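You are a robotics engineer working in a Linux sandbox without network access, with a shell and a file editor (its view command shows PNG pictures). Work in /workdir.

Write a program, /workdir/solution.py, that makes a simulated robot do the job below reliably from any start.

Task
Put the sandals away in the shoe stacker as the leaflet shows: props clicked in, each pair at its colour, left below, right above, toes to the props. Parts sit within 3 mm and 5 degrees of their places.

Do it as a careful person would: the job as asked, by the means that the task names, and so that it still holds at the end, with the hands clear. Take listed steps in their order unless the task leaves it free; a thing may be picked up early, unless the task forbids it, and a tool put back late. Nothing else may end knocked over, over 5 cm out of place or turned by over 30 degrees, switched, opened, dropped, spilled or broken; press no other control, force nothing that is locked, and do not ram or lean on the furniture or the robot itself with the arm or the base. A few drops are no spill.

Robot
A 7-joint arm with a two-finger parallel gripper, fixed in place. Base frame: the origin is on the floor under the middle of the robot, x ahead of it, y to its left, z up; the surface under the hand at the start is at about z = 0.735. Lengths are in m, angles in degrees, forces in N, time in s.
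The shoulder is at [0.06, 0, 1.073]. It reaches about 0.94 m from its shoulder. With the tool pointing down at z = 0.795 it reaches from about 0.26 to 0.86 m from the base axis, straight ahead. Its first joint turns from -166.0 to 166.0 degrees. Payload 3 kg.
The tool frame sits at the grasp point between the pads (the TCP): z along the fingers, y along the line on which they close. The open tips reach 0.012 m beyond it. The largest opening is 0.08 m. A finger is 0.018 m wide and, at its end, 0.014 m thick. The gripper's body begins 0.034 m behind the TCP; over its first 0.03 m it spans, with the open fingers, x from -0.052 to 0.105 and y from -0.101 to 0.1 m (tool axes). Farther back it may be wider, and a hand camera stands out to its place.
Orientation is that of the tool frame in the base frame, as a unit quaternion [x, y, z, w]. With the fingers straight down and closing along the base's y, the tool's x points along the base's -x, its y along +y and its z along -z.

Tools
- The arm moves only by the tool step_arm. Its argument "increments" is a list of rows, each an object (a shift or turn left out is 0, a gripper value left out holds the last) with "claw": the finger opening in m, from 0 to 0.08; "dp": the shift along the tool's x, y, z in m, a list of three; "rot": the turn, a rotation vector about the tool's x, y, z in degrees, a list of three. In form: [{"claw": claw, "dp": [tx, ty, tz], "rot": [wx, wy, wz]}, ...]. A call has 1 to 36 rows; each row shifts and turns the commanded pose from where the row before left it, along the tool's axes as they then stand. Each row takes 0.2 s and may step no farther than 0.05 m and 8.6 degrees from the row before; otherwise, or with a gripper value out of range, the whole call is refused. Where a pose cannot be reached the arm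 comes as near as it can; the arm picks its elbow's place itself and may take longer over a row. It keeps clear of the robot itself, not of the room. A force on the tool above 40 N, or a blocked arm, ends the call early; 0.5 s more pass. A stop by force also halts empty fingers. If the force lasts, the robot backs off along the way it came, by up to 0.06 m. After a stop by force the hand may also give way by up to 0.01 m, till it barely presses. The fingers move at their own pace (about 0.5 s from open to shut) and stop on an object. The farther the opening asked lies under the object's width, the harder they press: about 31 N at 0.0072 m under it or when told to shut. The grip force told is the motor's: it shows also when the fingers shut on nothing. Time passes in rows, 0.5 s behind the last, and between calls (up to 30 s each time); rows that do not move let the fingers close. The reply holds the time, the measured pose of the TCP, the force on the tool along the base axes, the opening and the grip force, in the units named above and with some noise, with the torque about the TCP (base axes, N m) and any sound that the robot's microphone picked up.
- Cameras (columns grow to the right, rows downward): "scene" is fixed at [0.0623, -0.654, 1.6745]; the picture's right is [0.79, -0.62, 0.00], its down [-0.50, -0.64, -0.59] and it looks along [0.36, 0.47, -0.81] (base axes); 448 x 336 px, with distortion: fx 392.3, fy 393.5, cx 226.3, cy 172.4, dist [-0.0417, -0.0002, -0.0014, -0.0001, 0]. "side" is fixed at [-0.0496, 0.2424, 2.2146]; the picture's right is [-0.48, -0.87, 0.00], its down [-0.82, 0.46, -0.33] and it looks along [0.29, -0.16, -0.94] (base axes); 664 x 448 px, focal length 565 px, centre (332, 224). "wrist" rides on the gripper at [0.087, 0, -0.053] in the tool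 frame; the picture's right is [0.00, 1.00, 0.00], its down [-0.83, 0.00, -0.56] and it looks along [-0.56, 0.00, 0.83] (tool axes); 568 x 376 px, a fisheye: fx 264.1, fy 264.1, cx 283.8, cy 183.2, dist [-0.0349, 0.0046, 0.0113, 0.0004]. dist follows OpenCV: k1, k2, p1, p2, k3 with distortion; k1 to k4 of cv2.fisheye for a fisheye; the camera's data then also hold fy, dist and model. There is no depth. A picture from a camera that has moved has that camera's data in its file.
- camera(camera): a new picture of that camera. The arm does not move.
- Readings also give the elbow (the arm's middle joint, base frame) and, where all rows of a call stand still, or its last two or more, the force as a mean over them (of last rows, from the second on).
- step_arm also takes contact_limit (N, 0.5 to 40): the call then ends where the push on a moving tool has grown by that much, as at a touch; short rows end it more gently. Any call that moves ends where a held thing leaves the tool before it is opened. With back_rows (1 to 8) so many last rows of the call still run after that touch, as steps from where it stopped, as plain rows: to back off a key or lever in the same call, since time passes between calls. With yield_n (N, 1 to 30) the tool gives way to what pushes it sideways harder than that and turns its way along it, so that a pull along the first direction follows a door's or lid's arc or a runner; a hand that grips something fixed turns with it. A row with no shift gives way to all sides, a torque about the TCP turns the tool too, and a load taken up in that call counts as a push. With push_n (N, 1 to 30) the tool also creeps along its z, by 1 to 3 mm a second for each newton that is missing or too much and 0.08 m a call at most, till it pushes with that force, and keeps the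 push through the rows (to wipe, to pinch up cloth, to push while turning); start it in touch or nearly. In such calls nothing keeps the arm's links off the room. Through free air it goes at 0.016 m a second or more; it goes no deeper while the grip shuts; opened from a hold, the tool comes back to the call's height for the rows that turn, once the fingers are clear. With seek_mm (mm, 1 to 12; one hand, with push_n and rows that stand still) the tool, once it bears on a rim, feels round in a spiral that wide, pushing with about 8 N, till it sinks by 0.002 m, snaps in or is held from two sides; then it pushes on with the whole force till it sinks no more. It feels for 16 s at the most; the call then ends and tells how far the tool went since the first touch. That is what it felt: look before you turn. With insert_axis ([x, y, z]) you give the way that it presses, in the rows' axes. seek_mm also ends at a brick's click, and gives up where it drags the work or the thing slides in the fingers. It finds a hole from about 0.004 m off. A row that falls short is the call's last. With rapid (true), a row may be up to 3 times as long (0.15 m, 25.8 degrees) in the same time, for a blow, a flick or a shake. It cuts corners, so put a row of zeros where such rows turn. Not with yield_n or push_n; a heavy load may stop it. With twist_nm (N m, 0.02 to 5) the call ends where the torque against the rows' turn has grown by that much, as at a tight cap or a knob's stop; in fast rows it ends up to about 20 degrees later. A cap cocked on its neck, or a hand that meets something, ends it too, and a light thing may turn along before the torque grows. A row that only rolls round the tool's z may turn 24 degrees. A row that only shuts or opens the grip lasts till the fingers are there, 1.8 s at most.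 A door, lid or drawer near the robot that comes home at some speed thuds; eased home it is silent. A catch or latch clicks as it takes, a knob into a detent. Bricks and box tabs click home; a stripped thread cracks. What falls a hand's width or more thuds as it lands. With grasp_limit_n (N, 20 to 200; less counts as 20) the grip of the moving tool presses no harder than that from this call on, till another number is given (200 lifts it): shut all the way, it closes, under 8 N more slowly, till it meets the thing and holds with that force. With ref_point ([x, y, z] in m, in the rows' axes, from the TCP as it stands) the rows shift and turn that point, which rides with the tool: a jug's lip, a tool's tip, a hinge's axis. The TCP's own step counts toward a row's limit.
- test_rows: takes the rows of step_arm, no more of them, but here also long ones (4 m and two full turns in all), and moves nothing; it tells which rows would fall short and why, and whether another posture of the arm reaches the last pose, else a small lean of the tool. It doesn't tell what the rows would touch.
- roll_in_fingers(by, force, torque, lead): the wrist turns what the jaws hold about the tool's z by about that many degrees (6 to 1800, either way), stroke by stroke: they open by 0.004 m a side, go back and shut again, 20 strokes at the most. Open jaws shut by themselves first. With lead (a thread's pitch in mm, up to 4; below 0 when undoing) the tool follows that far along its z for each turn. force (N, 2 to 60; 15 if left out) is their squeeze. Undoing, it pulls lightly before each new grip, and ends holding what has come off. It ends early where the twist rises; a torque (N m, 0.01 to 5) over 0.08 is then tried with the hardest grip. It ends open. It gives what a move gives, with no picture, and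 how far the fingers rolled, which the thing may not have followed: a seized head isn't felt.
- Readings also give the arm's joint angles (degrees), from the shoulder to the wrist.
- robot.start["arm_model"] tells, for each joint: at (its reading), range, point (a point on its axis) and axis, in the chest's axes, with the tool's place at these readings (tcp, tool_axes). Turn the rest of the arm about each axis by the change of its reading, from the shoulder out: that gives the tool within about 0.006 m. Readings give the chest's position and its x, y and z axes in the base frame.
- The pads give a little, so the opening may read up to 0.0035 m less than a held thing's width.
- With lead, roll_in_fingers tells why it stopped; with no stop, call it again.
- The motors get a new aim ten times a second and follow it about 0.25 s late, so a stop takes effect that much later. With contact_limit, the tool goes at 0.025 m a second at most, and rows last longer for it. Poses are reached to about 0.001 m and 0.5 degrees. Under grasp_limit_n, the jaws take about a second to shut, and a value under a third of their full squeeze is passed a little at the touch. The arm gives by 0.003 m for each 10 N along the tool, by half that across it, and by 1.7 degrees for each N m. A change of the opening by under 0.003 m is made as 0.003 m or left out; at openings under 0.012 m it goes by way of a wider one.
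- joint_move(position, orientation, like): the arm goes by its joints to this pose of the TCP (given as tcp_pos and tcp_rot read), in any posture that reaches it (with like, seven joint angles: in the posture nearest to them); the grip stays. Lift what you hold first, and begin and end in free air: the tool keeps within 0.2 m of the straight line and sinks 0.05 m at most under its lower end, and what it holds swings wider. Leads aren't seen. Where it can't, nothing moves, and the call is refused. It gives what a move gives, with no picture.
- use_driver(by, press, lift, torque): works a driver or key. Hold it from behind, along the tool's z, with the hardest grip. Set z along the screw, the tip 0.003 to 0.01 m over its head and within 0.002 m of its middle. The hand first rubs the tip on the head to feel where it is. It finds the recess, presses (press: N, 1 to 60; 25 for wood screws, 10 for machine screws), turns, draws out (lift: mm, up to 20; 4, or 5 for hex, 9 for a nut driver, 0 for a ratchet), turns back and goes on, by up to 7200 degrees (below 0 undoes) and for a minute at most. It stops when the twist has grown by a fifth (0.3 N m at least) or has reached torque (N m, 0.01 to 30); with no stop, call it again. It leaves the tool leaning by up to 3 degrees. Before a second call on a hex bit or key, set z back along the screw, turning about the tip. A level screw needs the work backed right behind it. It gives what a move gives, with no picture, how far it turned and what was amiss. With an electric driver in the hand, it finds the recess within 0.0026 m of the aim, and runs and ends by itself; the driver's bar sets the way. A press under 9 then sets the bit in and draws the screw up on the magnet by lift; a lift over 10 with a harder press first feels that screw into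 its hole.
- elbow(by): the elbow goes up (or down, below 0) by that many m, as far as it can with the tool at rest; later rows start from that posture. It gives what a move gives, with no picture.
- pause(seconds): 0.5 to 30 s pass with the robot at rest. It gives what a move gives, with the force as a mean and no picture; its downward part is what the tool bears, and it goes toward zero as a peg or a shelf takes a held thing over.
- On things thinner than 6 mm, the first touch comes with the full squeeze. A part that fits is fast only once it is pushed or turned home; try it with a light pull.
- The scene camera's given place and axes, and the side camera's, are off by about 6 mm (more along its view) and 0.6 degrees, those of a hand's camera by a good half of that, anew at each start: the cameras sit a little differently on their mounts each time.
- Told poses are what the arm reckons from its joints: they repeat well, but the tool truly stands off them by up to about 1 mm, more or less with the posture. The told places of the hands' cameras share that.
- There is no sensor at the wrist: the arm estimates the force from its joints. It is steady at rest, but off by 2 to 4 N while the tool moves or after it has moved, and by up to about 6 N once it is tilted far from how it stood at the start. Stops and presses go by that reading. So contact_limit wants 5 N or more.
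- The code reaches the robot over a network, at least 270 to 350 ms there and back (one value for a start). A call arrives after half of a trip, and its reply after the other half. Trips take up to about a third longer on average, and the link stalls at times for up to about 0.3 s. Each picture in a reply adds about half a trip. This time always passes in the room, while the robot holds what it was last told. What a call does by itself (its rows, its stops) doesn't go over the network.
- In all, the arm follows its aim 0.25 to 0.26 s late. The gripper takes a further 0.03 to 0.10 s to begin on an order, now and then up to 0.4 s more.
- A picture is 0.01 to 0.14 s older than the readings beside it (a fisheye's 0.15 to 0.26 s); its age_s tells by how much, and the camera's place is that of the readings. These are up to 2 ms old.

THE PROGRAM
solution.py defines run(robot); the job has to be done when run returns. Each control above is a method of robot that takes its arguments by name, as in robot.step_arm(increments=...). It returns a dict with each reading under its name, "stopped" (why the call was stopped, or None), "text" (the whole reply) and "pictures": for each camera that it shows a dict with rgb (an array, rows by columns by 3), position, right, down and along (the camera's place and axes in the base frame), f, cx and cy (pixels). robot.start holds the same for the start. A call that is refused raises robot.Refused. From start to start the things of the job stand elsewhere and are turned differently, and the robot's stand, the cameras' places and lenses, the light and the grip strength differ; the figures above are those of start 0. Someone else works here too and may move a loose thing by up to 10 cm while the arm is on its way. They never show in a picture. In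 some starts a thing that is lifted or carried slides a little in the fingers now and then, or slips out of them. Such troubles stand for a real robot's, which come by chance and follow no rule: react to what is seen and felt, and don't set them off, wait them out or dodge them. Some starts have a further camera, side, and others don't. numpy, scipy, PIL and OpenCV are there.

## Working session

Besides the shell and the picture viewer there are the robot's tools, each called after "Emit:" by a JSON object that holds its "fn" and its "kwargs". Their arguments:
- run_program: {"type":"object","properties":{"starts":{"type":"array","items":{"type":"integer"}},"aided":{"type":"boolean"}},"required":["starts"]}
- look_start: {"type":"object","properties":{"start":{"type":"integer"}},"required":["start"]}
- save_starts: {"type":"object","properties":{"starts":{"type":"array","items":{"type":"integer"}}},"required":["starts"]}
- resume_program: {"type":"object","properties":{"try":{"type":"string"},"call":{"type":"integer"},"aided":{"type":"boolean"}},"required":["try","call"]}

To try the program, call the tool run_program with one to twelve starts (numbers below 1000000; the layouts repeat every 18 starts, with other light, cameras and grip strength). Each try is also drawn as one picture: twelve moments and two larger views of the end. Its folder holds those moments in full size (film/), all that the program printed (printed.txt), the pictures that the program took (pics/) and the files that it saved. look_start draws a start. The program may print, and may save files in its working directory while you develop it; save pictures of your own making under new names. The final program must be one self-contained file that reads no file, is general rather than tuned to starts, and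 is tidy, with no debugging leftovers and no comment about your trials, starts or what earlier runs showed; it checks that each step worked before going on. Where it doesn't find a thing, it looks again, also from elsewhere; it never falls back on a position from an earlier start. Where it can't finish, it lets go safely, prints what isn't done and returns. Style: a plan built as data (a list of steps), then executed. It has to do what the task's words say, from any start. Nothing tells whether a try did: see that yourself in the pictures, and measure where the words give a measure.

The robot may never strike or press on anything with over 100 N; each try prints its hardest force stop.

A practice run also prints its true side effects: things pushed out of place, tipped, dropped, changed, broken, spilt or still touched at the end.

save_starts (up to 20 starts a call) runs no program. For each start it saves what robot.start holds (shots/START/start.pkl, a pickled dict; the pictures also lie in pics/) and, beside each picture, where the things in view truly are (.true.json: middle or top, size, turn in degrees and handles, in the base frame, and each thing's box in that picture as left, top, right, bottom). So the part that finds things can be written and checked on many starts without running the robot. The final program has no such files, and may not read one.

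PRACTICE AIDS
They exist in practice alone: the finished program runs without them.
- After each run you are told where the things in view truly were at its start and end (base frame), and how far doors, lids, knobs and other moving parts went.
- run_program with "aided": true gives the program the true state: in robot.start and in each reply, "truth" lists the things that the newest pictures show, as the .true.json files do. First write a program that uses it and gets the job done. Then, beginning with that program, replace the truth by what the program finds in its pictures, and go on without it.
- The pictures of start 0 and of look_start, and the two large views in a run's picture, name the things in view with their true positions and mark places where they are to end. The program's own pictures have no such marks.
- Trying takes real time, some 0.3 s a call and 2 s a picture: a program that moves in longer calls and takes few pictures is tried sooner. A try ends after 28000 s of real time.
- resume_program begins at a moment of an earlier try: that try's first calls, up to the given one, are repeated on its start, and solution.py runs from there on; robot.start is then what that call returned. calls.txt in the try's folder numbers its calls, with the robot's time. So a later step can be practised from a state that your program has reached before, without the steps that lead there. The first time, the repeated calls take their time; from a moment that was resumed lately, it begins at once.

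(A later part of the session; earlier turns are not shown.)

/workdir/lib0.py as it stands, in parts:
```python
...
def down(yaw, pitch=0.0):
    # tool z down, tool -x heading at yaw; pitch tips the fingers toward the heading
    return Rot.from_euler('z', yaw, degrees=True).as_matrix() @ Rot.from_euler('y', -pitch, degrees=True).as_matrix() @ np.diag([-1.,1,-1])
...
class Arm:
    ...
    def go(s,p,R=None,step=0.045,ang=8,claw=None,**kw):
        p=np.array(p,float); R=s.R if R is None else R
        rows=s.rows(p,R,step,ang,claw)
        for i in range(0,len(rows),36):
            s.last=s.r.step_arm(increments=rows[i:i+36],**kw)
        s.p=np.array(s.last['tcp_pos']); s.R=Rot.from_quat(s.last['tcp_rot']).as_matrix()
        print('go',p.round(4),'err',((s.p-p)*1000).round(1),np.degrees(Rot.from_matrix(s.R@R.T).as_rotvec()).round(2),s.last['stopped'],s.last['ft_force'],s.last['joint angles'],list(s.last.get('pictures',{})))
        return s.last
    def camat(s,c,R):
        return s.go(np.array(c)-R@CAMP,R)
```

View /workdir/v/a.png

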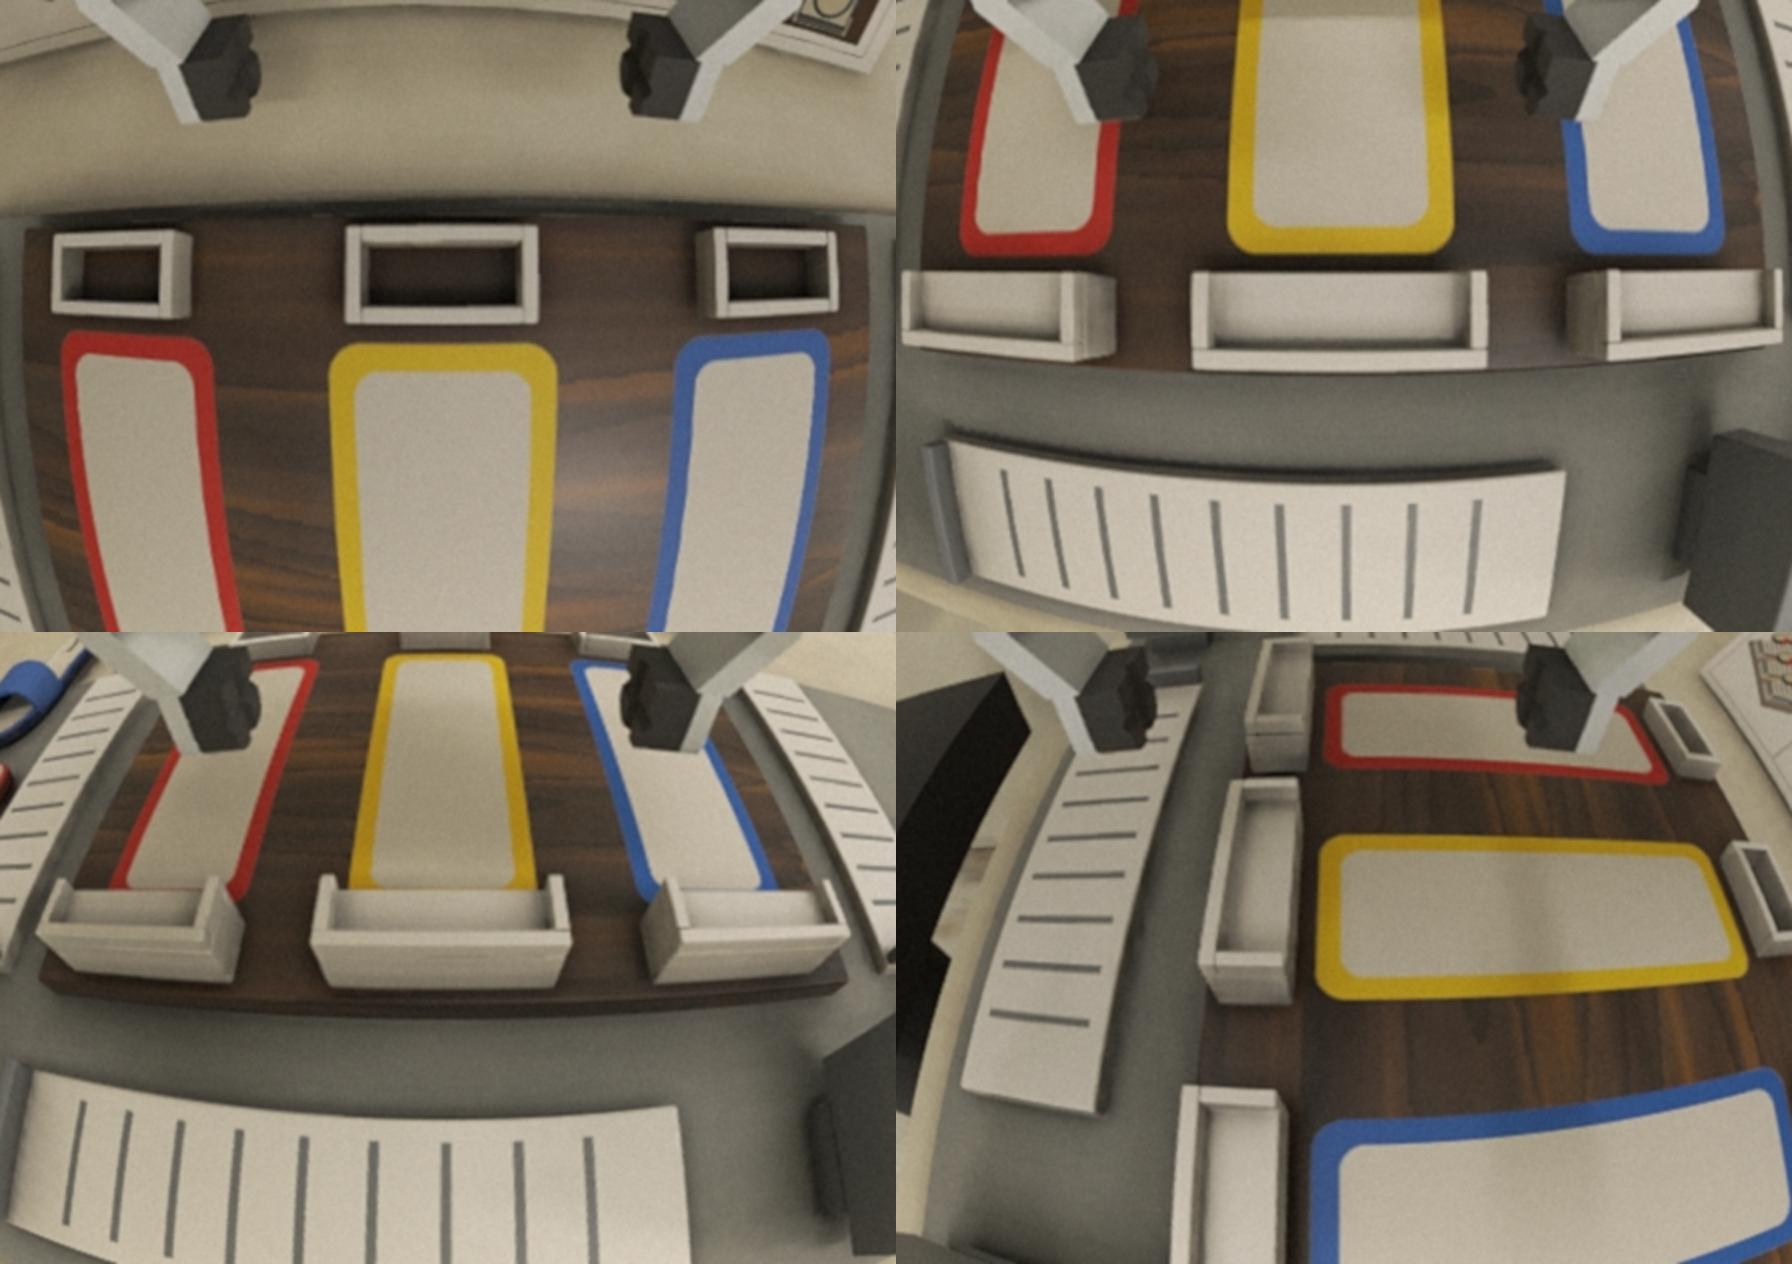

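View /workdir/v/b.png

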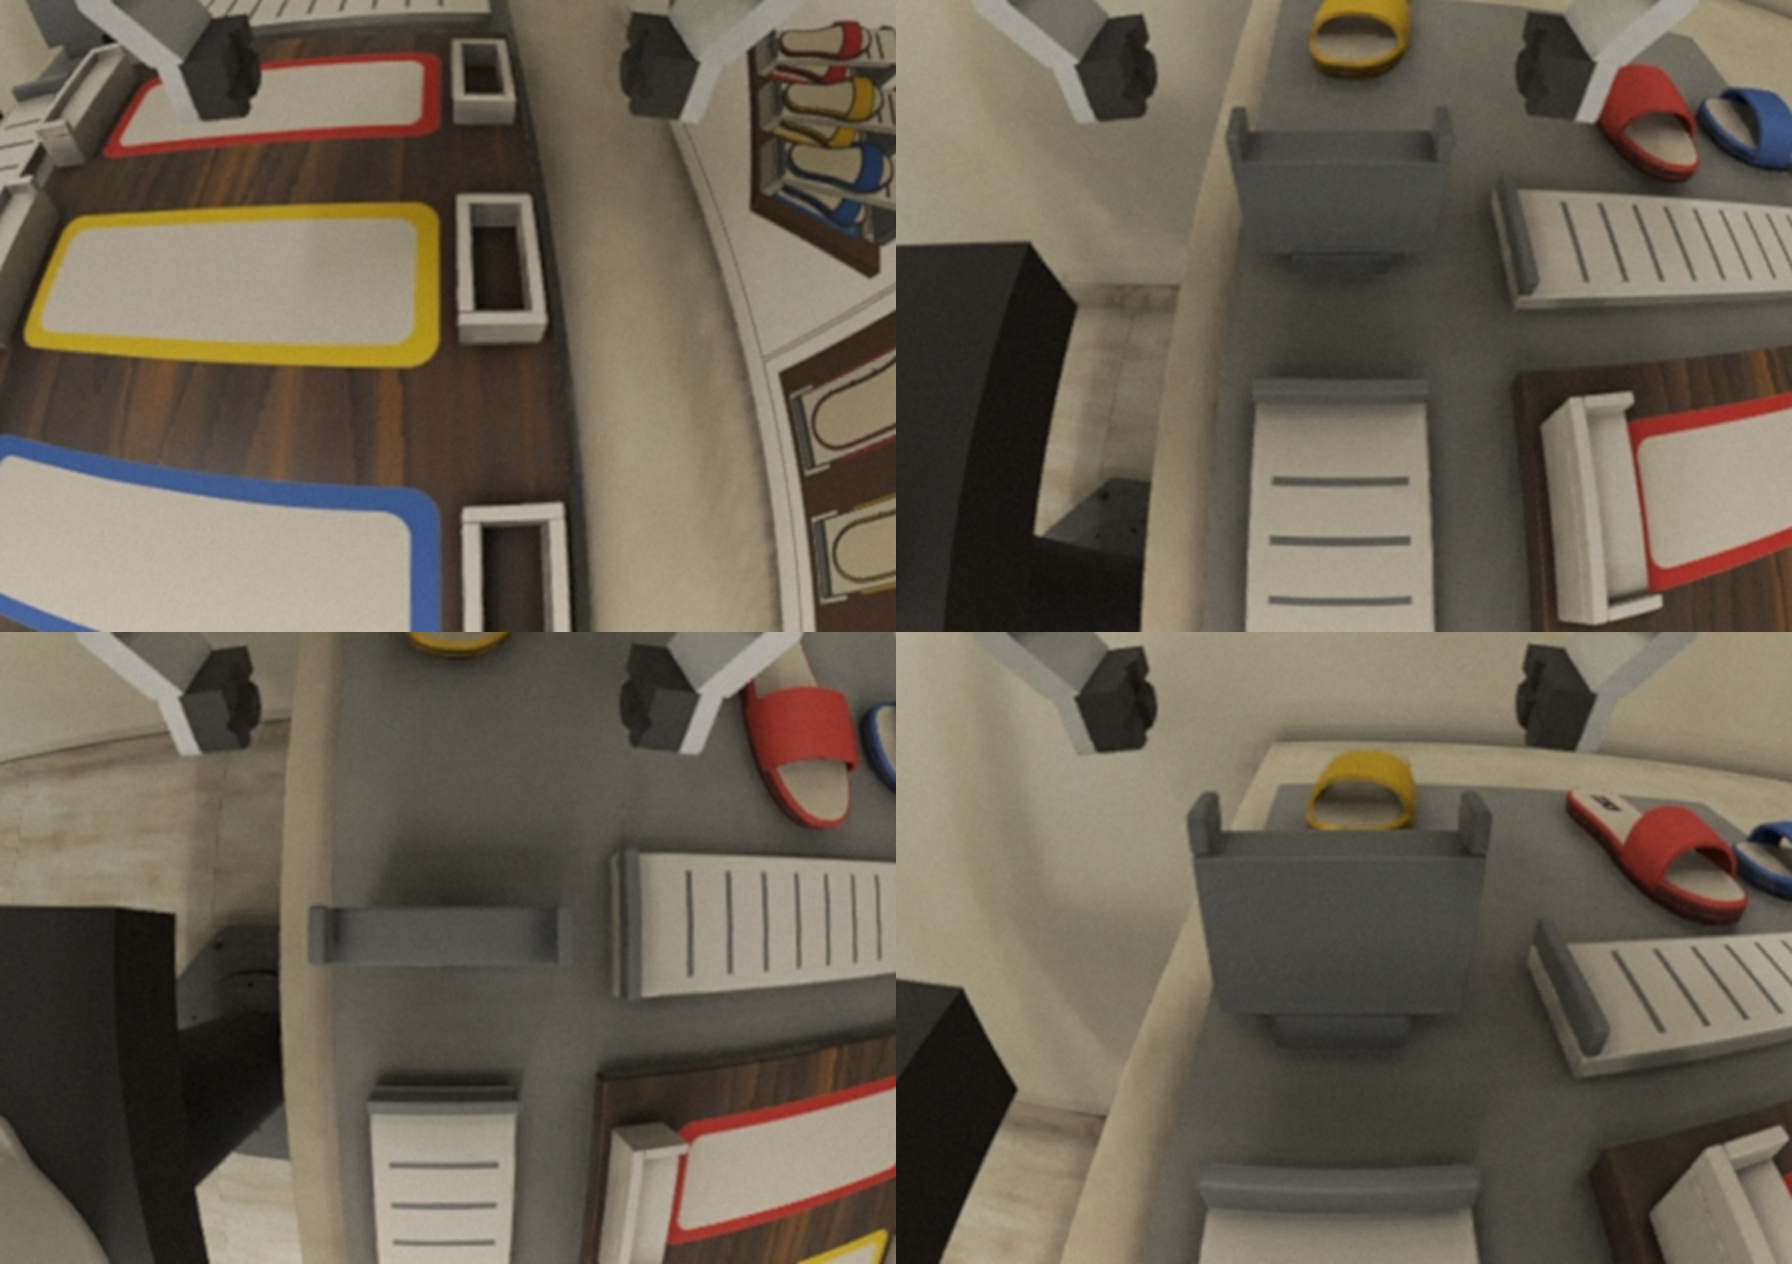

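View /workdir/runs/002_start0/film.png

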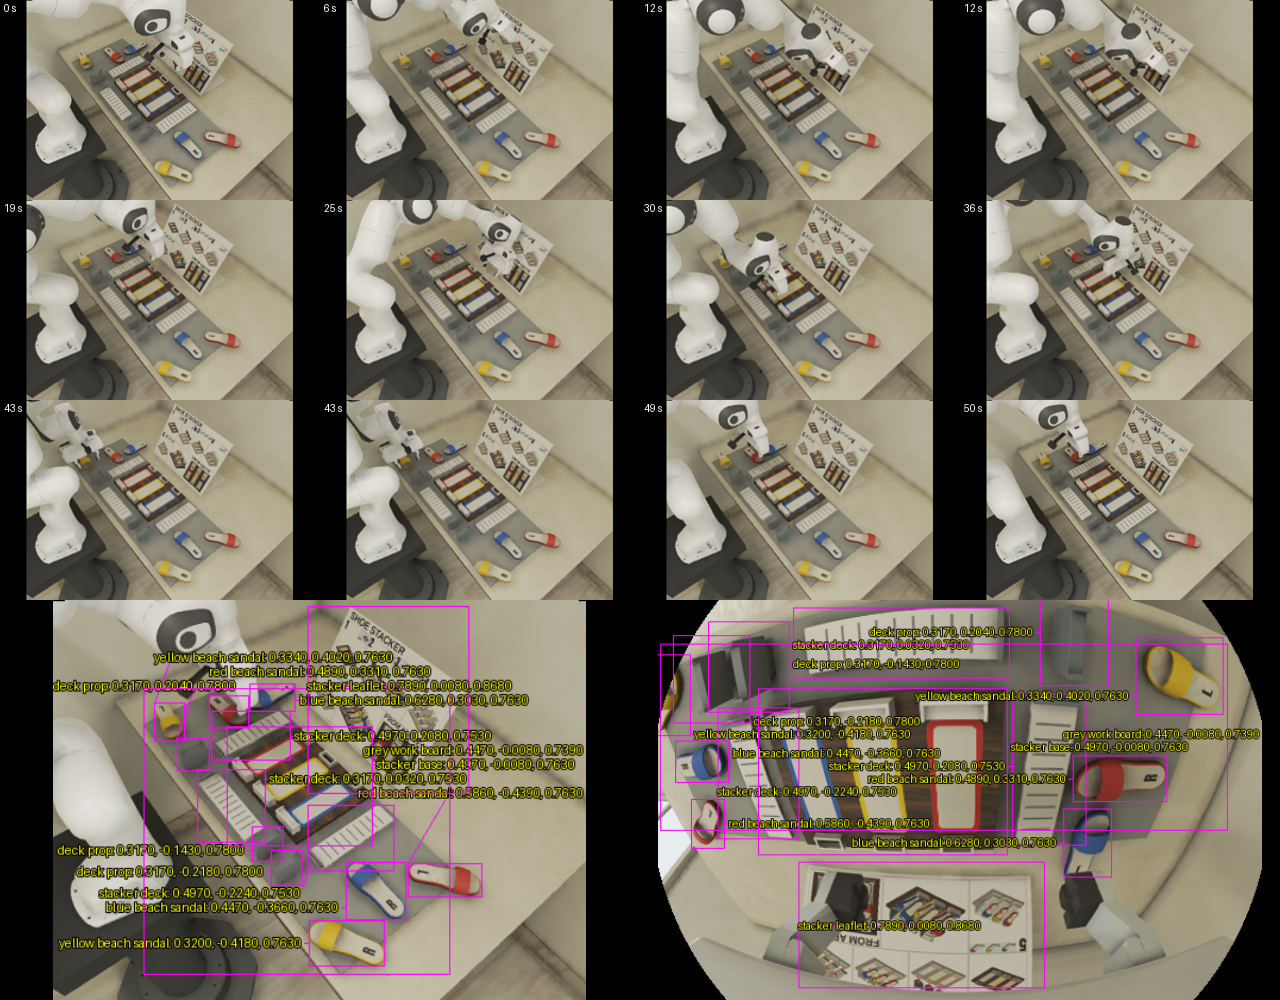

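```bash
cd /workdir; ls runs/002_start0/film; cat runs/002_start0/calls.txt | cut -c1-200 | head; python3 -c "
import pickle
S=pickle.load(open('runs/002_start0/shots.pkl','rb'))
print([t['name'] for t in S[9]['truth']]); print({k:v for k,v in S[9]['pictures']['wrist'].items() if k!='rgb'}); print(S[9]['taken'])
for s in range(18):
    d=pickle.load(open(f'shots/{s}/start.pkl','rb')); p=d['pictures']['wrist']
    from scipy.spatial.transform import Rotation as R
    M=R.from_quat(d['tcp_rot']).as_matrix()
    print(s,p['f'],p['cx'],p['cy'],p['dist'],(M.T@(p['position']-d['tcp_pos'])).round(4),(M.T@p['along']).round(3),d['joint angles'])
"
```

```text
00_0s.png
01_6s.png
02_12s.png
03_12s.png
04_19s.png
05_25s.png
06_30s.png
07_36s.png
08_43s.png
09_43s.png
10_49s.png
11_50s.png
1 1.6 s step_arm
2 4.4 s step_arm
3 4.7 s camera
4 6.4 s step_arm
5 7.0 s camera
6 9.3 s step_arm
7 9.8 s camera
8 11.9 s step_arm
9 12.3 s camera
10 14.1 s step_arm
['red beach sandal', 'stacker deck', 'red beach sandal', 'yellow beach sandal', 'stacker deck', 'yellow beach sandal', 'blue beach sandal', 'stacker deck', 'blue beach sandal', 'deck prop', 'deck prop', 'deck prop', 'grey work board', 'stacker base', 'stacker leaflet']
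{'position': array([ 0.4008, -0.0082,  0.9007]), 'right': array([-8.0e-04,  1.0e+00, -1.3e-03]), 'down': array([0.9969, 0.001 , 0.0795]), 'along': array([ 0.0795, -0.0011, -0.9969]), 'f': 264.1, 'cx': 283.8, 'cy': 183.2, 'fy': 264.1, 'dist': array([-0.0349,  0.0046,  0.0113,  0.0004]), 'model': 'fisheye', 'age_s': 0.217}

0 264.1 283.8 183.2 [-0.0349  0.0046  0.0113  0.0004] [ 0.0856 -0.0006 -0.0542] [-0.563  0.001  0.826] [11.1, -15.9, -29.7, 134.2, -9.0, 60.0, -13.1]
1 264.1 283.8 183.2 [-0.0349  0.0046  0.0113  0.0004] [ 0.0875 -0.0009 -0.0547] [-0.562  0.002  0.827] [40.2, -11.1, 0.1, 135.4, 0.0, 55.7, 40.3]
2 264.1 283.8 183.2 [-0.0349  0.0046  0.0113  0.0004] [ 0.0865 -0.0015 -0.0544] [-0.562 -0.     0.827] [-7.3, -23.1, -0.8, 148.7, -0.4, 54.4, -7.6]
3 264.1 283.8 183.2 [-0.0349  0.0046  0.0113  0.0004] [ 0.0876  0.001  -0.0544] [-0.562 -0.001  0.827] [48.0, -18.3, 0.0, 137.3, 0.0, 61.1, 48.0]
4 264.1 283.8 183.2 [-0.0349  0.0046  0.0113  0.0004] [ 0.0853  0.     -0.0543] [-0.564  0.     0.826] [44.0, -7.9, 0.1, 137.1, 0.0, 50.9, 44.1]
5 264.1 283.8 183.2 [-0.0349  0.0046  0.0113  0.0004] [ 0.087  -0.0008 -0.0544] [-0.561  0.     0.828] [66.2, -18.8, 0.5, 148.3, 0.3, 50.4, 66.6]
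6 264.1 283.8 183.2 [-0.0349  0.0046  0.0113  0.0004] [ 0.0876 -0.0003 -0.0541] [-0.563 -0.002  0.827] [42.1, -9.9, 0.1, 135.7, 0.0, 54.1, 42.1]
7 264.1 283.8 183.2 [-0.0349  0.0046  0.0113  0.0004] [ 0.0868  0.0009 -0.0544] [-0.561 -0.001  0.828] [7.8, -24.3, 1.2, 148.4, 0.6, 55.9, 8.5]
8 264.1 283.8 183.2 [-0.0349  0.0046  0.0113  0.0004] [ 0.0863  0.0007 -0.0543] [-0.562  0.001  0.827] [64.0, -9.5, 0.5, 139.2, 0.1, 50.3, 64.4]
9 264.1 283.8 183.2 [-0.0349  0.0046  0.0113  0.0004] [ 0.0861  0.0012 -0.0541] [-0.562  0.     0.827] [73.1, -23.9, 14.6, 153.2, 7.5, 50.1, 81.6]
10 264.1 283.8 183.2 [-0.0349  0.0046  0.0113  0.0004] [ 0.0856 -0.0014 -0.0544] [-0.562 -0.     0.827] [22.7, -1.8, 2.0, 132.7, 0.1, 49.2, 24.6]
11 264.1 283.8 183.2 [-0.0349  0.0046  0.0113  0.0004] [ 0.0868 -0.0007 -0.0543] [-0.562 -0.     0.827] [-6.6, -19.0, -5.5, 146.3, -2.2, 52.7, -10.4]
12 264.1 283.8 183.2 [-0.0349  0.0046  0.0113  0.0004] [ 0.0873 -0.0014 -0.0547] [-0.563 -0.     0.827] [36.9, -15.1, 0.4, 143.8, 0.1, 51.2, 37.2]
13 264.1 283.8 183.2 [-0.0349  0.0046  0.0113  0.0004] [ 0.0866  0.0015 -0.0543] [-0.562 -0.002  0.827] [23.8, -25.0, 0.4, 149.0, 0.2, 56.1, 24.1]
14 264.1 283.8 183.2 [-0.0349  0.0046  0.0113  0.0004] [ 0.086   0.0007 -0.0541] [-0.562 -0.001  0.827] [33.2, -11.1, 0.0, 140.3, 0.0, 50.9, 33.2]
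15 264.1 283.8 183.2 [-0.0349  0.0046  0.0113  0.0004] [ 0.0874  0.     -0.0542] [-0.561 -0.001  0.828] [51.8, -3.2, 0.8, 125.6, 0.0, 57.5, 52.5]
16 264.1 283.8 183.2 [-0.0349  0.0046  0.0113  0.0004] [ 0.0855 -0.0003 -0.0544] [-0.561 -0.001  0.827] [55.2, -15.1, 0.1, 149.2, 0.1, 45.9, 55.2]
17 264.1 283.8 183.2 [-0.0349  0.0046  0.0113  0.0004] [ 0.0877  0.0002 -0.0542] [-0.564 -0.002  0.825] [16.1, -31.9, 0.5, 154.7, 0.3, 57.2, 16.4]
```

```bash
cd /workdir; cat lib0.py > solution.py; cat >> solution.py <<'E'
def run(robot):
    a=Arm(robot); shots=[]
    def snap(tag=''):
        r=robot.camera(camera='wrist'); r['tag']=tag; r['read']={k:v for k,v in a.last.items() if k not in('pictures','truth')}; shots.append(r)
    a.go([0.5,0,1.0],down(0))
    def show(r,t): print(t,r['tcp_pos'],r['tcp_rot'],r['ft_force'],r['time'])
    for i in range(3): show(robot.step_arm(increments=[{}]),'zero')
    for i in range(2): show(robot.pause(seconds=1),'pause')
    for i in range(6): show(robot.step_arm(increments=[{'dp':[0.0003,0,0]}]),'x.3')
    for i in range(4): show(robot.step_arm(increments=[{'dp':[0,0.001,0]}]),'y1')
    for i in range(4): show(robot.step_arm(increments=[{'dp':[0,(-1)**i*0.02,0]}]),'y20')
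    for i in range(4): show(robot.step_arm(increments=[{'rot':[0,0,0.3]}]),'r.3')
    a.go([0.5,0,1.0],down(0))
    # base from around
    for yaw,c,pitch in [(0,[0.40,0,1.0],-10),(0,[0.5,0,1.0],-30),(90,[0.5,-0.12,0.98],-5),(90,[0.5,0,0.98],-30),(-90,[0.5,0.12,0.98],-5),(-90,[0.5,0.0,0.98],-30),(45,[0.42,-0.1,0.95],0),(-45,[0.42,0.1,0.95],0)]:
        a.camat(c,down(yaw,pitch)); snap('base')
    snap('base')
    a.go([0.5,0,1.0],down(0))
    # leaflet top view
    a.camat([0.60,-0.13,0.90],down(0,20)); snap('leaf')
    a.camat([0.635,-0.13,0.885],down(0,10)); snap('leaf')
    a.camat([0.635,-0.10,0.885],down(0,10)); snap('leaf')
    a.camat([0.635,0.0,0.885],down(0,10)); snap('leaf')
    a.go([0.5,0,1.0],down(0))
    # blue right sandal
    c=np.array([0.447,-0.366,0])
    for yaw,r,z,pitch in [(0,0,0.92,-30),(0,0.1,0.88,0),(0,0.13,0.83,20),(-90,0,0.92,-30),(-90,0.14,0.88,5),(90,0,0.92,-30),(90,0.16,0.86,15)]:
        h=np.array([np.cos(np.radians(yaw)),np.sin(np.radians(yaw)),0])
        if pitch==-30: a.go(a.p*[1,1,0]+[0,0,1.0]); a.camat(c+[0,0,1.05],down(yaw,pitch))
        a.camat(c-r*h+[0,0,z],down(yaw,pitch)); snap('sandalR')
    a.go(a.p*[1,1,0]+[0,0,1.0])
    a.camat([0.586,-0.439,1.05],down(-51,-30))
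    a.camat([0.586,-0.439,0.92],down(-51,-30)); snap('sandalL')
    a.go([0.5,-0.2,1.0],down(0))
    a.camat([0.497,-0.224,0.93],down(0,-30)); snap('deck')
    a.camat([0.40,-0.224,0.93],down(0,-30)); snap('deck')
    a.go([0.5,-0.2,1.0],down(90))
    a.camat([0.40,-0.33,0.86],down(90,10)); snap('deck')
    a.go([0.5,-0.2,1.0],down(0))
    for w in (0.08,0.06,0.04,0.016,0.0):
        robot.step_arm(increments=[{'claw':w},{},{},{}]); a.last=robot.pause(seconds=0.5); snap('fingers'); print(w,a.last['grip_width'],a.last['grasp_force'])
    pickle.dump(shots,open('shots.pkl','wb'))
E
```

```text
(no output)
```

Emit:
{"fn": "run_program", "kwargs": {"starts": [0], "aided": true}}

```text
start 0: the program ran to its end; ended at 140 s after 100 calls; force stops 1, the hardest at 40 N; side effects: none; picture: runs/003_start0/film.png
truly, at the start (base frame, m): red beach sandal middle [0.586, -0.439, 0.763], turned -51.0 degrees; stacker deck middle [0.497, 0.208, 0.753], turned -90.0 degrees; red beach sandal middle [0.489, 0.331, 0.763], turned -87.0 degrees; yellow beach sandal middle [0.334, 0.402, 0.763], turned -98.0 degrees; stacker deck middle [0.317, 0.032, 0.753], turned 180.0 degrees; yellow beach sandal middle [0.32, -0.418, 0.763], turned 118.0 degrees; blue beach sandal middle [0.628, 0.303, 0.763], turned -178.0 degrees; stacker deck middle [0.497, -0.224, 0.753], turned -90.0 degrees; blue beach sandal middle [0.447, -0.366, 0.763], turned 91.0 degrees; deck prop middle [0.317, 0.204, 0.78], turned 0.0 degrees; deck prop middle [0.317, -0.143, 0.78], turned 0.0 degrees; deck prop middle [0.317, -0.218, 0.78], turned 0.0 degrees; stacker base middle [0.497, -0.008, 0.763], turned -90.0 degrees; grey work board middle [0.447, -0.008, 0.739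], turned -90.0 degrees; stacker leaflet middle [0.789, 0.008, 0.868], turned -92.0 degrees
truly, at the end (base frame, m): red beach sandal middle [0.586, -0.439, 0.763], turned -51.0 degrees; stacker deck middle [0.497, 0.208, 0.753], turned -90.0 degrees; red beach sandal middle [0.489, 0.331, 0.763], turned -87.0 degrees; yellow beach sandal middle [0.334, 0.402, 0.763], turned -98.0 degrees; stacker deck middle [0.317, 0.032, 0.753], turned 180.0 degrees; yellow beach sandal middle [0.32, -0.418, 0.763], turned 118.0 degrees; blue beach sandal middle [0.628, 0.303, 0.763], turned -178.0 degrees; stacker deck middle [0.497, -0.224, 0.753], turned -90.0 degrees; blue beach sandal middle [0.447, -0.366, 0.763], turned 91.0 degrees; deck prop middle [0.317, 0.204, 0.78], turned 0.0 degrees; deck prop middle [0.317, -0.143, 0.78], turned 0.0 degrees; deck prop middle [0.316, -0.218, 0.78], turned 0.0 degrees; stacker base middle [0.497, -0.008, 0.763], turned -90.0 degrees; grey work board middle [0.447, -0.008, 0.739], turned -90.0 degrees; stacker leaflet middle [0.789, 0.008, 0.868], turned -92.0 degrees
.1, -66.4] []
go [ 0.447  -0.4148  0.9606] err [ 1.1  0.5 -0. ] [0.08 0.08 0.02] None [1.1, 0.0, 0.4] [-36.4, 25.4, -18.9, 99.9, 24.7, 82.9, 25.7] []
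go [ 0.447  -0.4148  0.8306] err [ 0.5 -0.9  1.2] [ 0.1  -0.14  0.21] None [0.8, -0.9, 1.4] [-37.7, 37.3, -16.6, 101.4, 29.1, 71.0, 19.9] []
go [ 0.447  -0.3173  0.8348] err [ 0.1  0.6 -1.1] [-0.35 -0.01 -0.16] None [0.3, -1.1, -0.1] [-9.4, 18.8, -26.9, 139.3, 11.2, 21.1, 45.0] []
go [ 0.4471 -0.3167  1.    ] err [ 0.3 -0.4  0. ] [0.17 0.17 0.07] None [1.0, -0.1, 0.5] [-3.3, -5.1, -34.8, 135.5, -9.8, 45.9, 58.7] []
go [ 0.447  -0.3172  0.9606] err [ 1.2 -0.1 12.8] [ 0.25 18.75 59.11] None [-0.4, -1.9, -0.4] [-121.3, -73.1, 84.6, 142.7, 85.3, 56.0, 119.0] []
go [ 0.447  -0.3172  0.8306] err [  0.7  -0.2 142. ] [ 0.27 18.72 59.  ] None [0.8, -1.2, -0.2] [-122.5, -83.9, 83.1, 142.7, 90.8, 65.6, 118.7] []
go [ 0.447  -0.4282  0.8313] err [  0.6 110.7 141.3] [-40.18  -5.41  63.14] None [0.7, -1.2, -0.2] [-122.5, -83.9, 83.2, 142.7, 90.8, 65.6, 118.7] []
go [ 0.4476 -0.3175  1.    ] err [ 0.6  1.5 -1.1] [-0.06  0.08  0.44] None [-0.7, -1.5, 0.1] [-123.9, -91.1, 78.1, 142.0, 91.2, 74.5, 118.7] []
go [ 0.6167 -0.477   0.9606] err [-79.3  71.7  19.1] [-10.8   -3.88 -72.73] None [1.7, -1.2, 1.6] [-163.7, -63.1, 93.1, 101.8, 79.3, 95.0, 39.8] []
go [ 0.6167 -0.477   0.8306] err [-77.8  72.2 149.1] [-10.78  -4.02 -72.23] None [0.4, -1.2, 0.0] [-163.7, -65.3, 91.7, 101.4, 81.1, 96.9, 39.3] []
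go [ 0.5 -0.2  1. ] err [-0.5 -0.4 -0.2] [ 0.11 -0.23  0.11] None [0.5, -0.8, 0.6] [-116.8, -65.6, 77.9, 131.0, 64.0, 82.7, -69.0] []
go [ 0.5458 -0.224   0.8406] err [-0.8  0.5 -0.4] [0.   0.38 0.  ] None [2.0, -0.1, -0.4] [-140.6, -77.1, 102.5, 102.4, 53.7, 91.4, -57.2] []
go [ 0.4488 -0.224   0.8406] err [ 0.2 -0.2 -0.2] [-0.11 -0.45  0.03] None [2.1, 0.4, -0.4] [-130.7, -75.9, 100.3, 122.9, 55.4, 84.7, -66.1] []
go [ 0.5 -0.2  1. ] err [ 1.2 -0.6  0.1] [0.08 0.41 0.16] None [0.9, -1.3, -0.4] [-112.6, -47.6, 80.2, 132.1, 50.8, 69.2, -151.1] []
go [ 0.4    -0.2351  0.8229] err [3.8 0.7 5.8] [-0.18  0.4   0.12] stopped in row 5: the force on the tool passed its limit at 40 N (the readings are from after the stop); the commanded pose is now the measured one [2.2, -1.4, 6.4] [-135.8, -42.8, 105.3, 143.3, 66.8, 55.7, -173.1] []
go [ 0.5 -0.2  1. ] err [-2.5  0.5  0.2] [-0.23 -0.34 -0.34] None [0.2, -1.5, -0.6] [-114.6, -59.5, 78.5, 132.1, 60.0, 77.4, -66.3] []
0.08 0.0799 0.0
0.06 0.0599 0.0
0.04 0.04 0.0
0.016 0.0159 0.0
0.0 0.0 24.2
```

```bash
cd /workdir; head -46 runs/003_start0/printed.txt | cut -c1-170; python3 -c "
import pickle,cv2,numpy as np
S=pickle.load(open('runs/003_start0/shots.pkl','rb'))
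print([(i,s['tag']) for i,s in enumerate(S)])
ims=[cv2.resize(s['pictures']['wrist']['rgb'][::-1,::-1,::-1][60:,60:-60],None,fx=2,fy=2,interpolation=cv2.INTER_CUBIC) for s in S]
cv2.imwrite('v/a.png',np.vstack([np.hstack([ims[10],ims[12]]),np.hstack([ims[13],ims[15]]),np.hstack([ims[16],ims[17]])]))
"
```

```text
go [0.5 0.  1. ] err [-0.3  0.8 -0.2] [-0.23  0.11  0.  ] None [1.0, -1.0, 0.6] [17.8, -13.6, -17.6, 144.3, -5.7, 48.8, 4.5] []
zero [0.4997, 0.0003, 0.9999] [0.0, 1.0, 0.0, -0.001] [0.7, -0.8, 0.2] 2.6
zero [0.4997, 0.0003, 0.9999] [0.0, 1.0, 0.0, -0.001] [0.7, -0.8, 0.2] 3.7
zero [0.4997, 0.0003, 0.9999] [0.0, 1.0, 0.0, -0.001] [0.7, -0.8, 0.3] 4.7
pause [0.4997, 0.0003, 0.9999] [0.0, 1.0, 0.0, -0.001] [0.7, -0.8, 0.2] 6.6
pause [0.4997, 0.0003, 0.9999] [0.0, 1.0, 0.0, -0.001] [0.7, -1.0, 0.3] 8.7
x.3 [0.4997, 0.0003, 0.9999] [0.0, 1.0, 0.0, -0.001] [0.7, -1.0, 0.2] 9.7
x.3 [0.4997, 0.0003, 0.9999] [0.0, 1.0, 0.0, -0.001] [0.7, -0.9, 0.2] 10.7
x.3 [0.4997, 0.0003, 0.9999] [0.0, 1.0, 0.0, -0.001] [0.7, -0.8, 0.2] 11.8
x.3 [0.4988, 0.0, 0.9999] [0.0, 1.0, 0.0, -0.001] [0.9, -0.7, 0.5] 12.8
x.3 [0.499, 0.0002, 0.9999] [0.0, 1.0, 0.0, -0.001] [1.0, -0.5, 0.6] 13.9
x.3 [0.499, 0.0002, 1.0] [0.0, 1.0, 0.0, -0.001] [1.1, -0.5, 0.6] 15.0
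y1 [0.498, 0.0008, 0.9997] [0.0, 1.0, 0.0, -0.001] [1.0, -1.4, 0.2] 16.1
y1 [0.4981, 0.0021, 1.0] [0.0, 1.0, 0.0, -0.001] [0.4, -0.5, -0.6] 17.1
y1 [0.4988, 0.0031, 1.0] [0.0, 1.0, 0.0, -0.001] [0.0, -0.5, -0.6] 18.2
y1 [0.4979, 0.0038, 1.0] [0.0, 1.0, 0.0, -0.001] [0.8, -0.6, -0.4] 19.3
y20 [0.4979, 0.0241, 1.0003] [0.0, 1.0, -0.001, 0.0] [0.6, -1.5, 0.1] 20.4
y20 [0.4983, 0.004, 0.9999] [-0.001, 1.0, 0.001, -0.001] [0.6, -0.5, 1.6] 21.5
y20 [0.4981, 0.0236, 1.0] [0.0, 1.0, -0.001, 0.0] [-0.3, -1.2, -0.1] 22.6
y20 [0.4981, 0.0042, 0.9997] [-0.001, 1.0, 0.001, -0.001] [-0.1, -0.2, 0.5] 23.6
r.3 [0.4981, 0.0044, 0.9998] [0.0, 1.0, 0.0, -0.001] [-0.2, -0.3, 0.5] 24.6
r.3 [0.4981, 0.0044, 0.9998] [0.004, 1.0, 0.0, -0.001] [0.6, -1.1, 0.6] 25.7
r.3 [0.4981, 0.0044, 0.9998] [0.009, 1.0, 0.0, -0.001] [0.6, -0.8, 0.6] 26.8
r.3 [0.4981, 0.0044, 0.9998] [0.009, 1.0, 0.0, -0.001] [0.7, -0.8, 0.6] 28.0
go [0.5 0.  1. ] err [-1.1  3.8 -0.1] [ 0.    0.11 -1.03] None [-0.5, -0.1, 0.0] [17.4, -13.7, -16.9, 144.5, -5.2, 48.8, 5.4] []
go [0.4765 0.     0.9327] err [-1.  -0.3 -0.1] [ 0.34 -0.36 -0.03] None [1.0, -0.3, 0.2] [17.7, -5.1, -18.0, 145.2, -1.6, 49.3, 1.1] []
go [0.5488 0.     0.9106] err [ 0.6 -0.  -0.3] [-0.22  0.13  0.06] None [0.3, -0.6, 0.0] [16.0, 20.6, -17.0, 114.4, 5.2, 76.1, -4.1] []
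go [ 0.5    -0.038   0.9196] err [ 0.  -0.4  0.3] [ 0.13 -0.16  0.01] None [-0.1, -0.9, 0.2] [11.3, -3.4, -15.5, 148.2, -10.2, 35.0, -85.9] []
go [0.5    0.0488 0.8906] err [1.  0.8 0.2] [-0.33 -0.1  -0.39] None [0.0, -0.6, 0.1] [19.8, 5.9, -5.1, 141.2, -39.5, 48.8, -44.2] []
go [0.5    0.038  0.9196] err [-0.2 -0.7  0.2] [0.35 0.32 0.1 ] None [0.3, -1.1, 0.2] [14.8, -3.2, -11.1, 148.0, 8.2, 35.4, 86.9] []
go [ 0.5    -0.0488  0.8906] err [ 0.3  0.  -0.1] [ 0.23 -0.16  0.29] None [1.9, -0.7, 0.8] [5.8, 6.3, -20.4, 141.1, 42.6, 50.2, 42.2] []
go [ 0.4815 -0.0385  0.897 ] err [ 1.  -0.  -0.3] [-0.36 -0.03  0.03] None [1.2, -0.6, -0.5] [13.1, -2.5, -18.5, 151.7, -2.4, 30.6, -48.3] []
go [0.4815 0.0385 0.897 ] err [-1.2 -0.3  0.3] [-0.04 -0.11 -0.54] None [0.2, -1.4, -0.2] [14.0, -2.8, -8.8, 152.1, -1.1, 30.6, 51.6] []
go [0.5 0.  1. ] err [ 1.3  0.1 -0.1] [0.11 0.23 0.57] None [1.1, -1.8, -0.5] [17.6, -13.2, -17.5, 144.0, -5.1, 49.0, 3.2] []
go [ 0.6999 -0.13    0.88  ] err [ 0.2 -0.6  0.2] [0.23 0.3  0.04] None [-0.6, -1.3, 0.5] [0.8, 27.8, -11.2, 117.3, 27.8, 17.8, -33.6] []
go [ 0.7299 -0.13    0.8479] err [0.2 0.  0.2] [-0.23 -0.1  -0.02] None [0.1, -0.3, 0.6] [4.1, 37.3, -16.0, 103.8, 21.0, 31.4, -25.1] []
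go [ 0.7299 -0.1     0.8479] err [-0.5 -0.9  0.3] [-0.33 -0.33 -0.14] None [1.0, -1.7, -0.2] [6.9, 36.5, -16.1, 105.5, 20.4, 30.2, -22.1] []
go [0.7299 0.     0.8479] err [0.3 0.4 0.2] [ 0.02  0.13 -0.23] None [-0.3, -0.7, 0.1] [15.9, 35.6, -16.3, 107.1, 17.9, 29.6, -11.4] []
go [0.5 0.  1. ] err [-0.1 -1.5 -1.1] [ 0.23 -0.46  0.34] None [0.6, -0.8, -0.7] [24.4, -14.3, -24.6, 144.7, -7.5, 48.2, 5.1] []
go [ 0.4999 -0.0015  1.    ] err [ 0.2 -0.5  1.1] [0.23 0.23 0.  ] None [0.8, -0.1, -0.4] [24.4, -14.4, -24.6, 144.3, -7.4, 48.9, 5.0] []
go [ 0.4958 -0.366   0.9606] err [-1.1  0.3  0.8] [ 0.13  0.13 -0.39] None [1.2, 0.3, 0.9] [-0.3, 31.0, -40.4, 99.4, 0.7, 80.1, -40.5] []
go [ 0.4958 -0.366   0.8306] err [-0.3 -1.5  0.4] [-0.22  0.27  0.06] None [0.9, 0.0, -0.3] [-4.6, 42.7, -34.6, 101.4, 5.3, 66.9, -39.9] []
go [ 0.434 -0.366  0.827] err [ 0.4  0.7 -0.7] [-0.23 -0.46  0.34] None [0.2, -0.5, 0.4] [-13.6, 23.8, -28.5, 132.0, 24.3, 28.4, -61.8] []
go [ 0.4169 -0.366   0.81  ] err [-1.   0.1 -0.3] [ 0.15  0.19 -0.21] None [1.4, -1.0, -0.2] [-38.1, 21.8, -4.5, 136.1, 64.7, 16.5, -103.7] []
go [ 0.4159 -0.3659  1.    ] err [-0.3 -0.5  0.1] [-0.11  0.11 -0.02] None [0.6, -1.4, 0.0] [-32.7, -5.8, -15.4, 140.5, 23.7, 34.1, -66.4] []
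go [ 0.447  -0.4148  0.9606] err [ 1.1  0.5 -0. ] [0.08 0.08 0.02] None [1.1, 0.0, 0.4] [-36.4, 25.4, -18.9, 99.9, 24.7, 82.9, 25.7] []
[(0, 'base'), (1, 'base'), (2, 'base'), (3, 'base'), (4, 'base'), (5, 'base'), (6, 'base'), (7, 'base'), (8, 'base'), (9, 'leaf'), (10, 'leaf'), (11, 'leaf'), (12, 'leaf'), (13, 'sandalR'), (14, 'sandalR'), (15, 'sandalR'), (16, 'sandalR'), (17, 'sandalR'), (18, 'sandalR'), (19, 'sandalR'), (20, 'sandalL'), (21, 'deck'), (22, 'deck'), (23, 'deck'), (24, 'fingers'), (25, 'fingers'), (26, 'fingers'), (27, 'fingers'), (28, 'fingers')]
```

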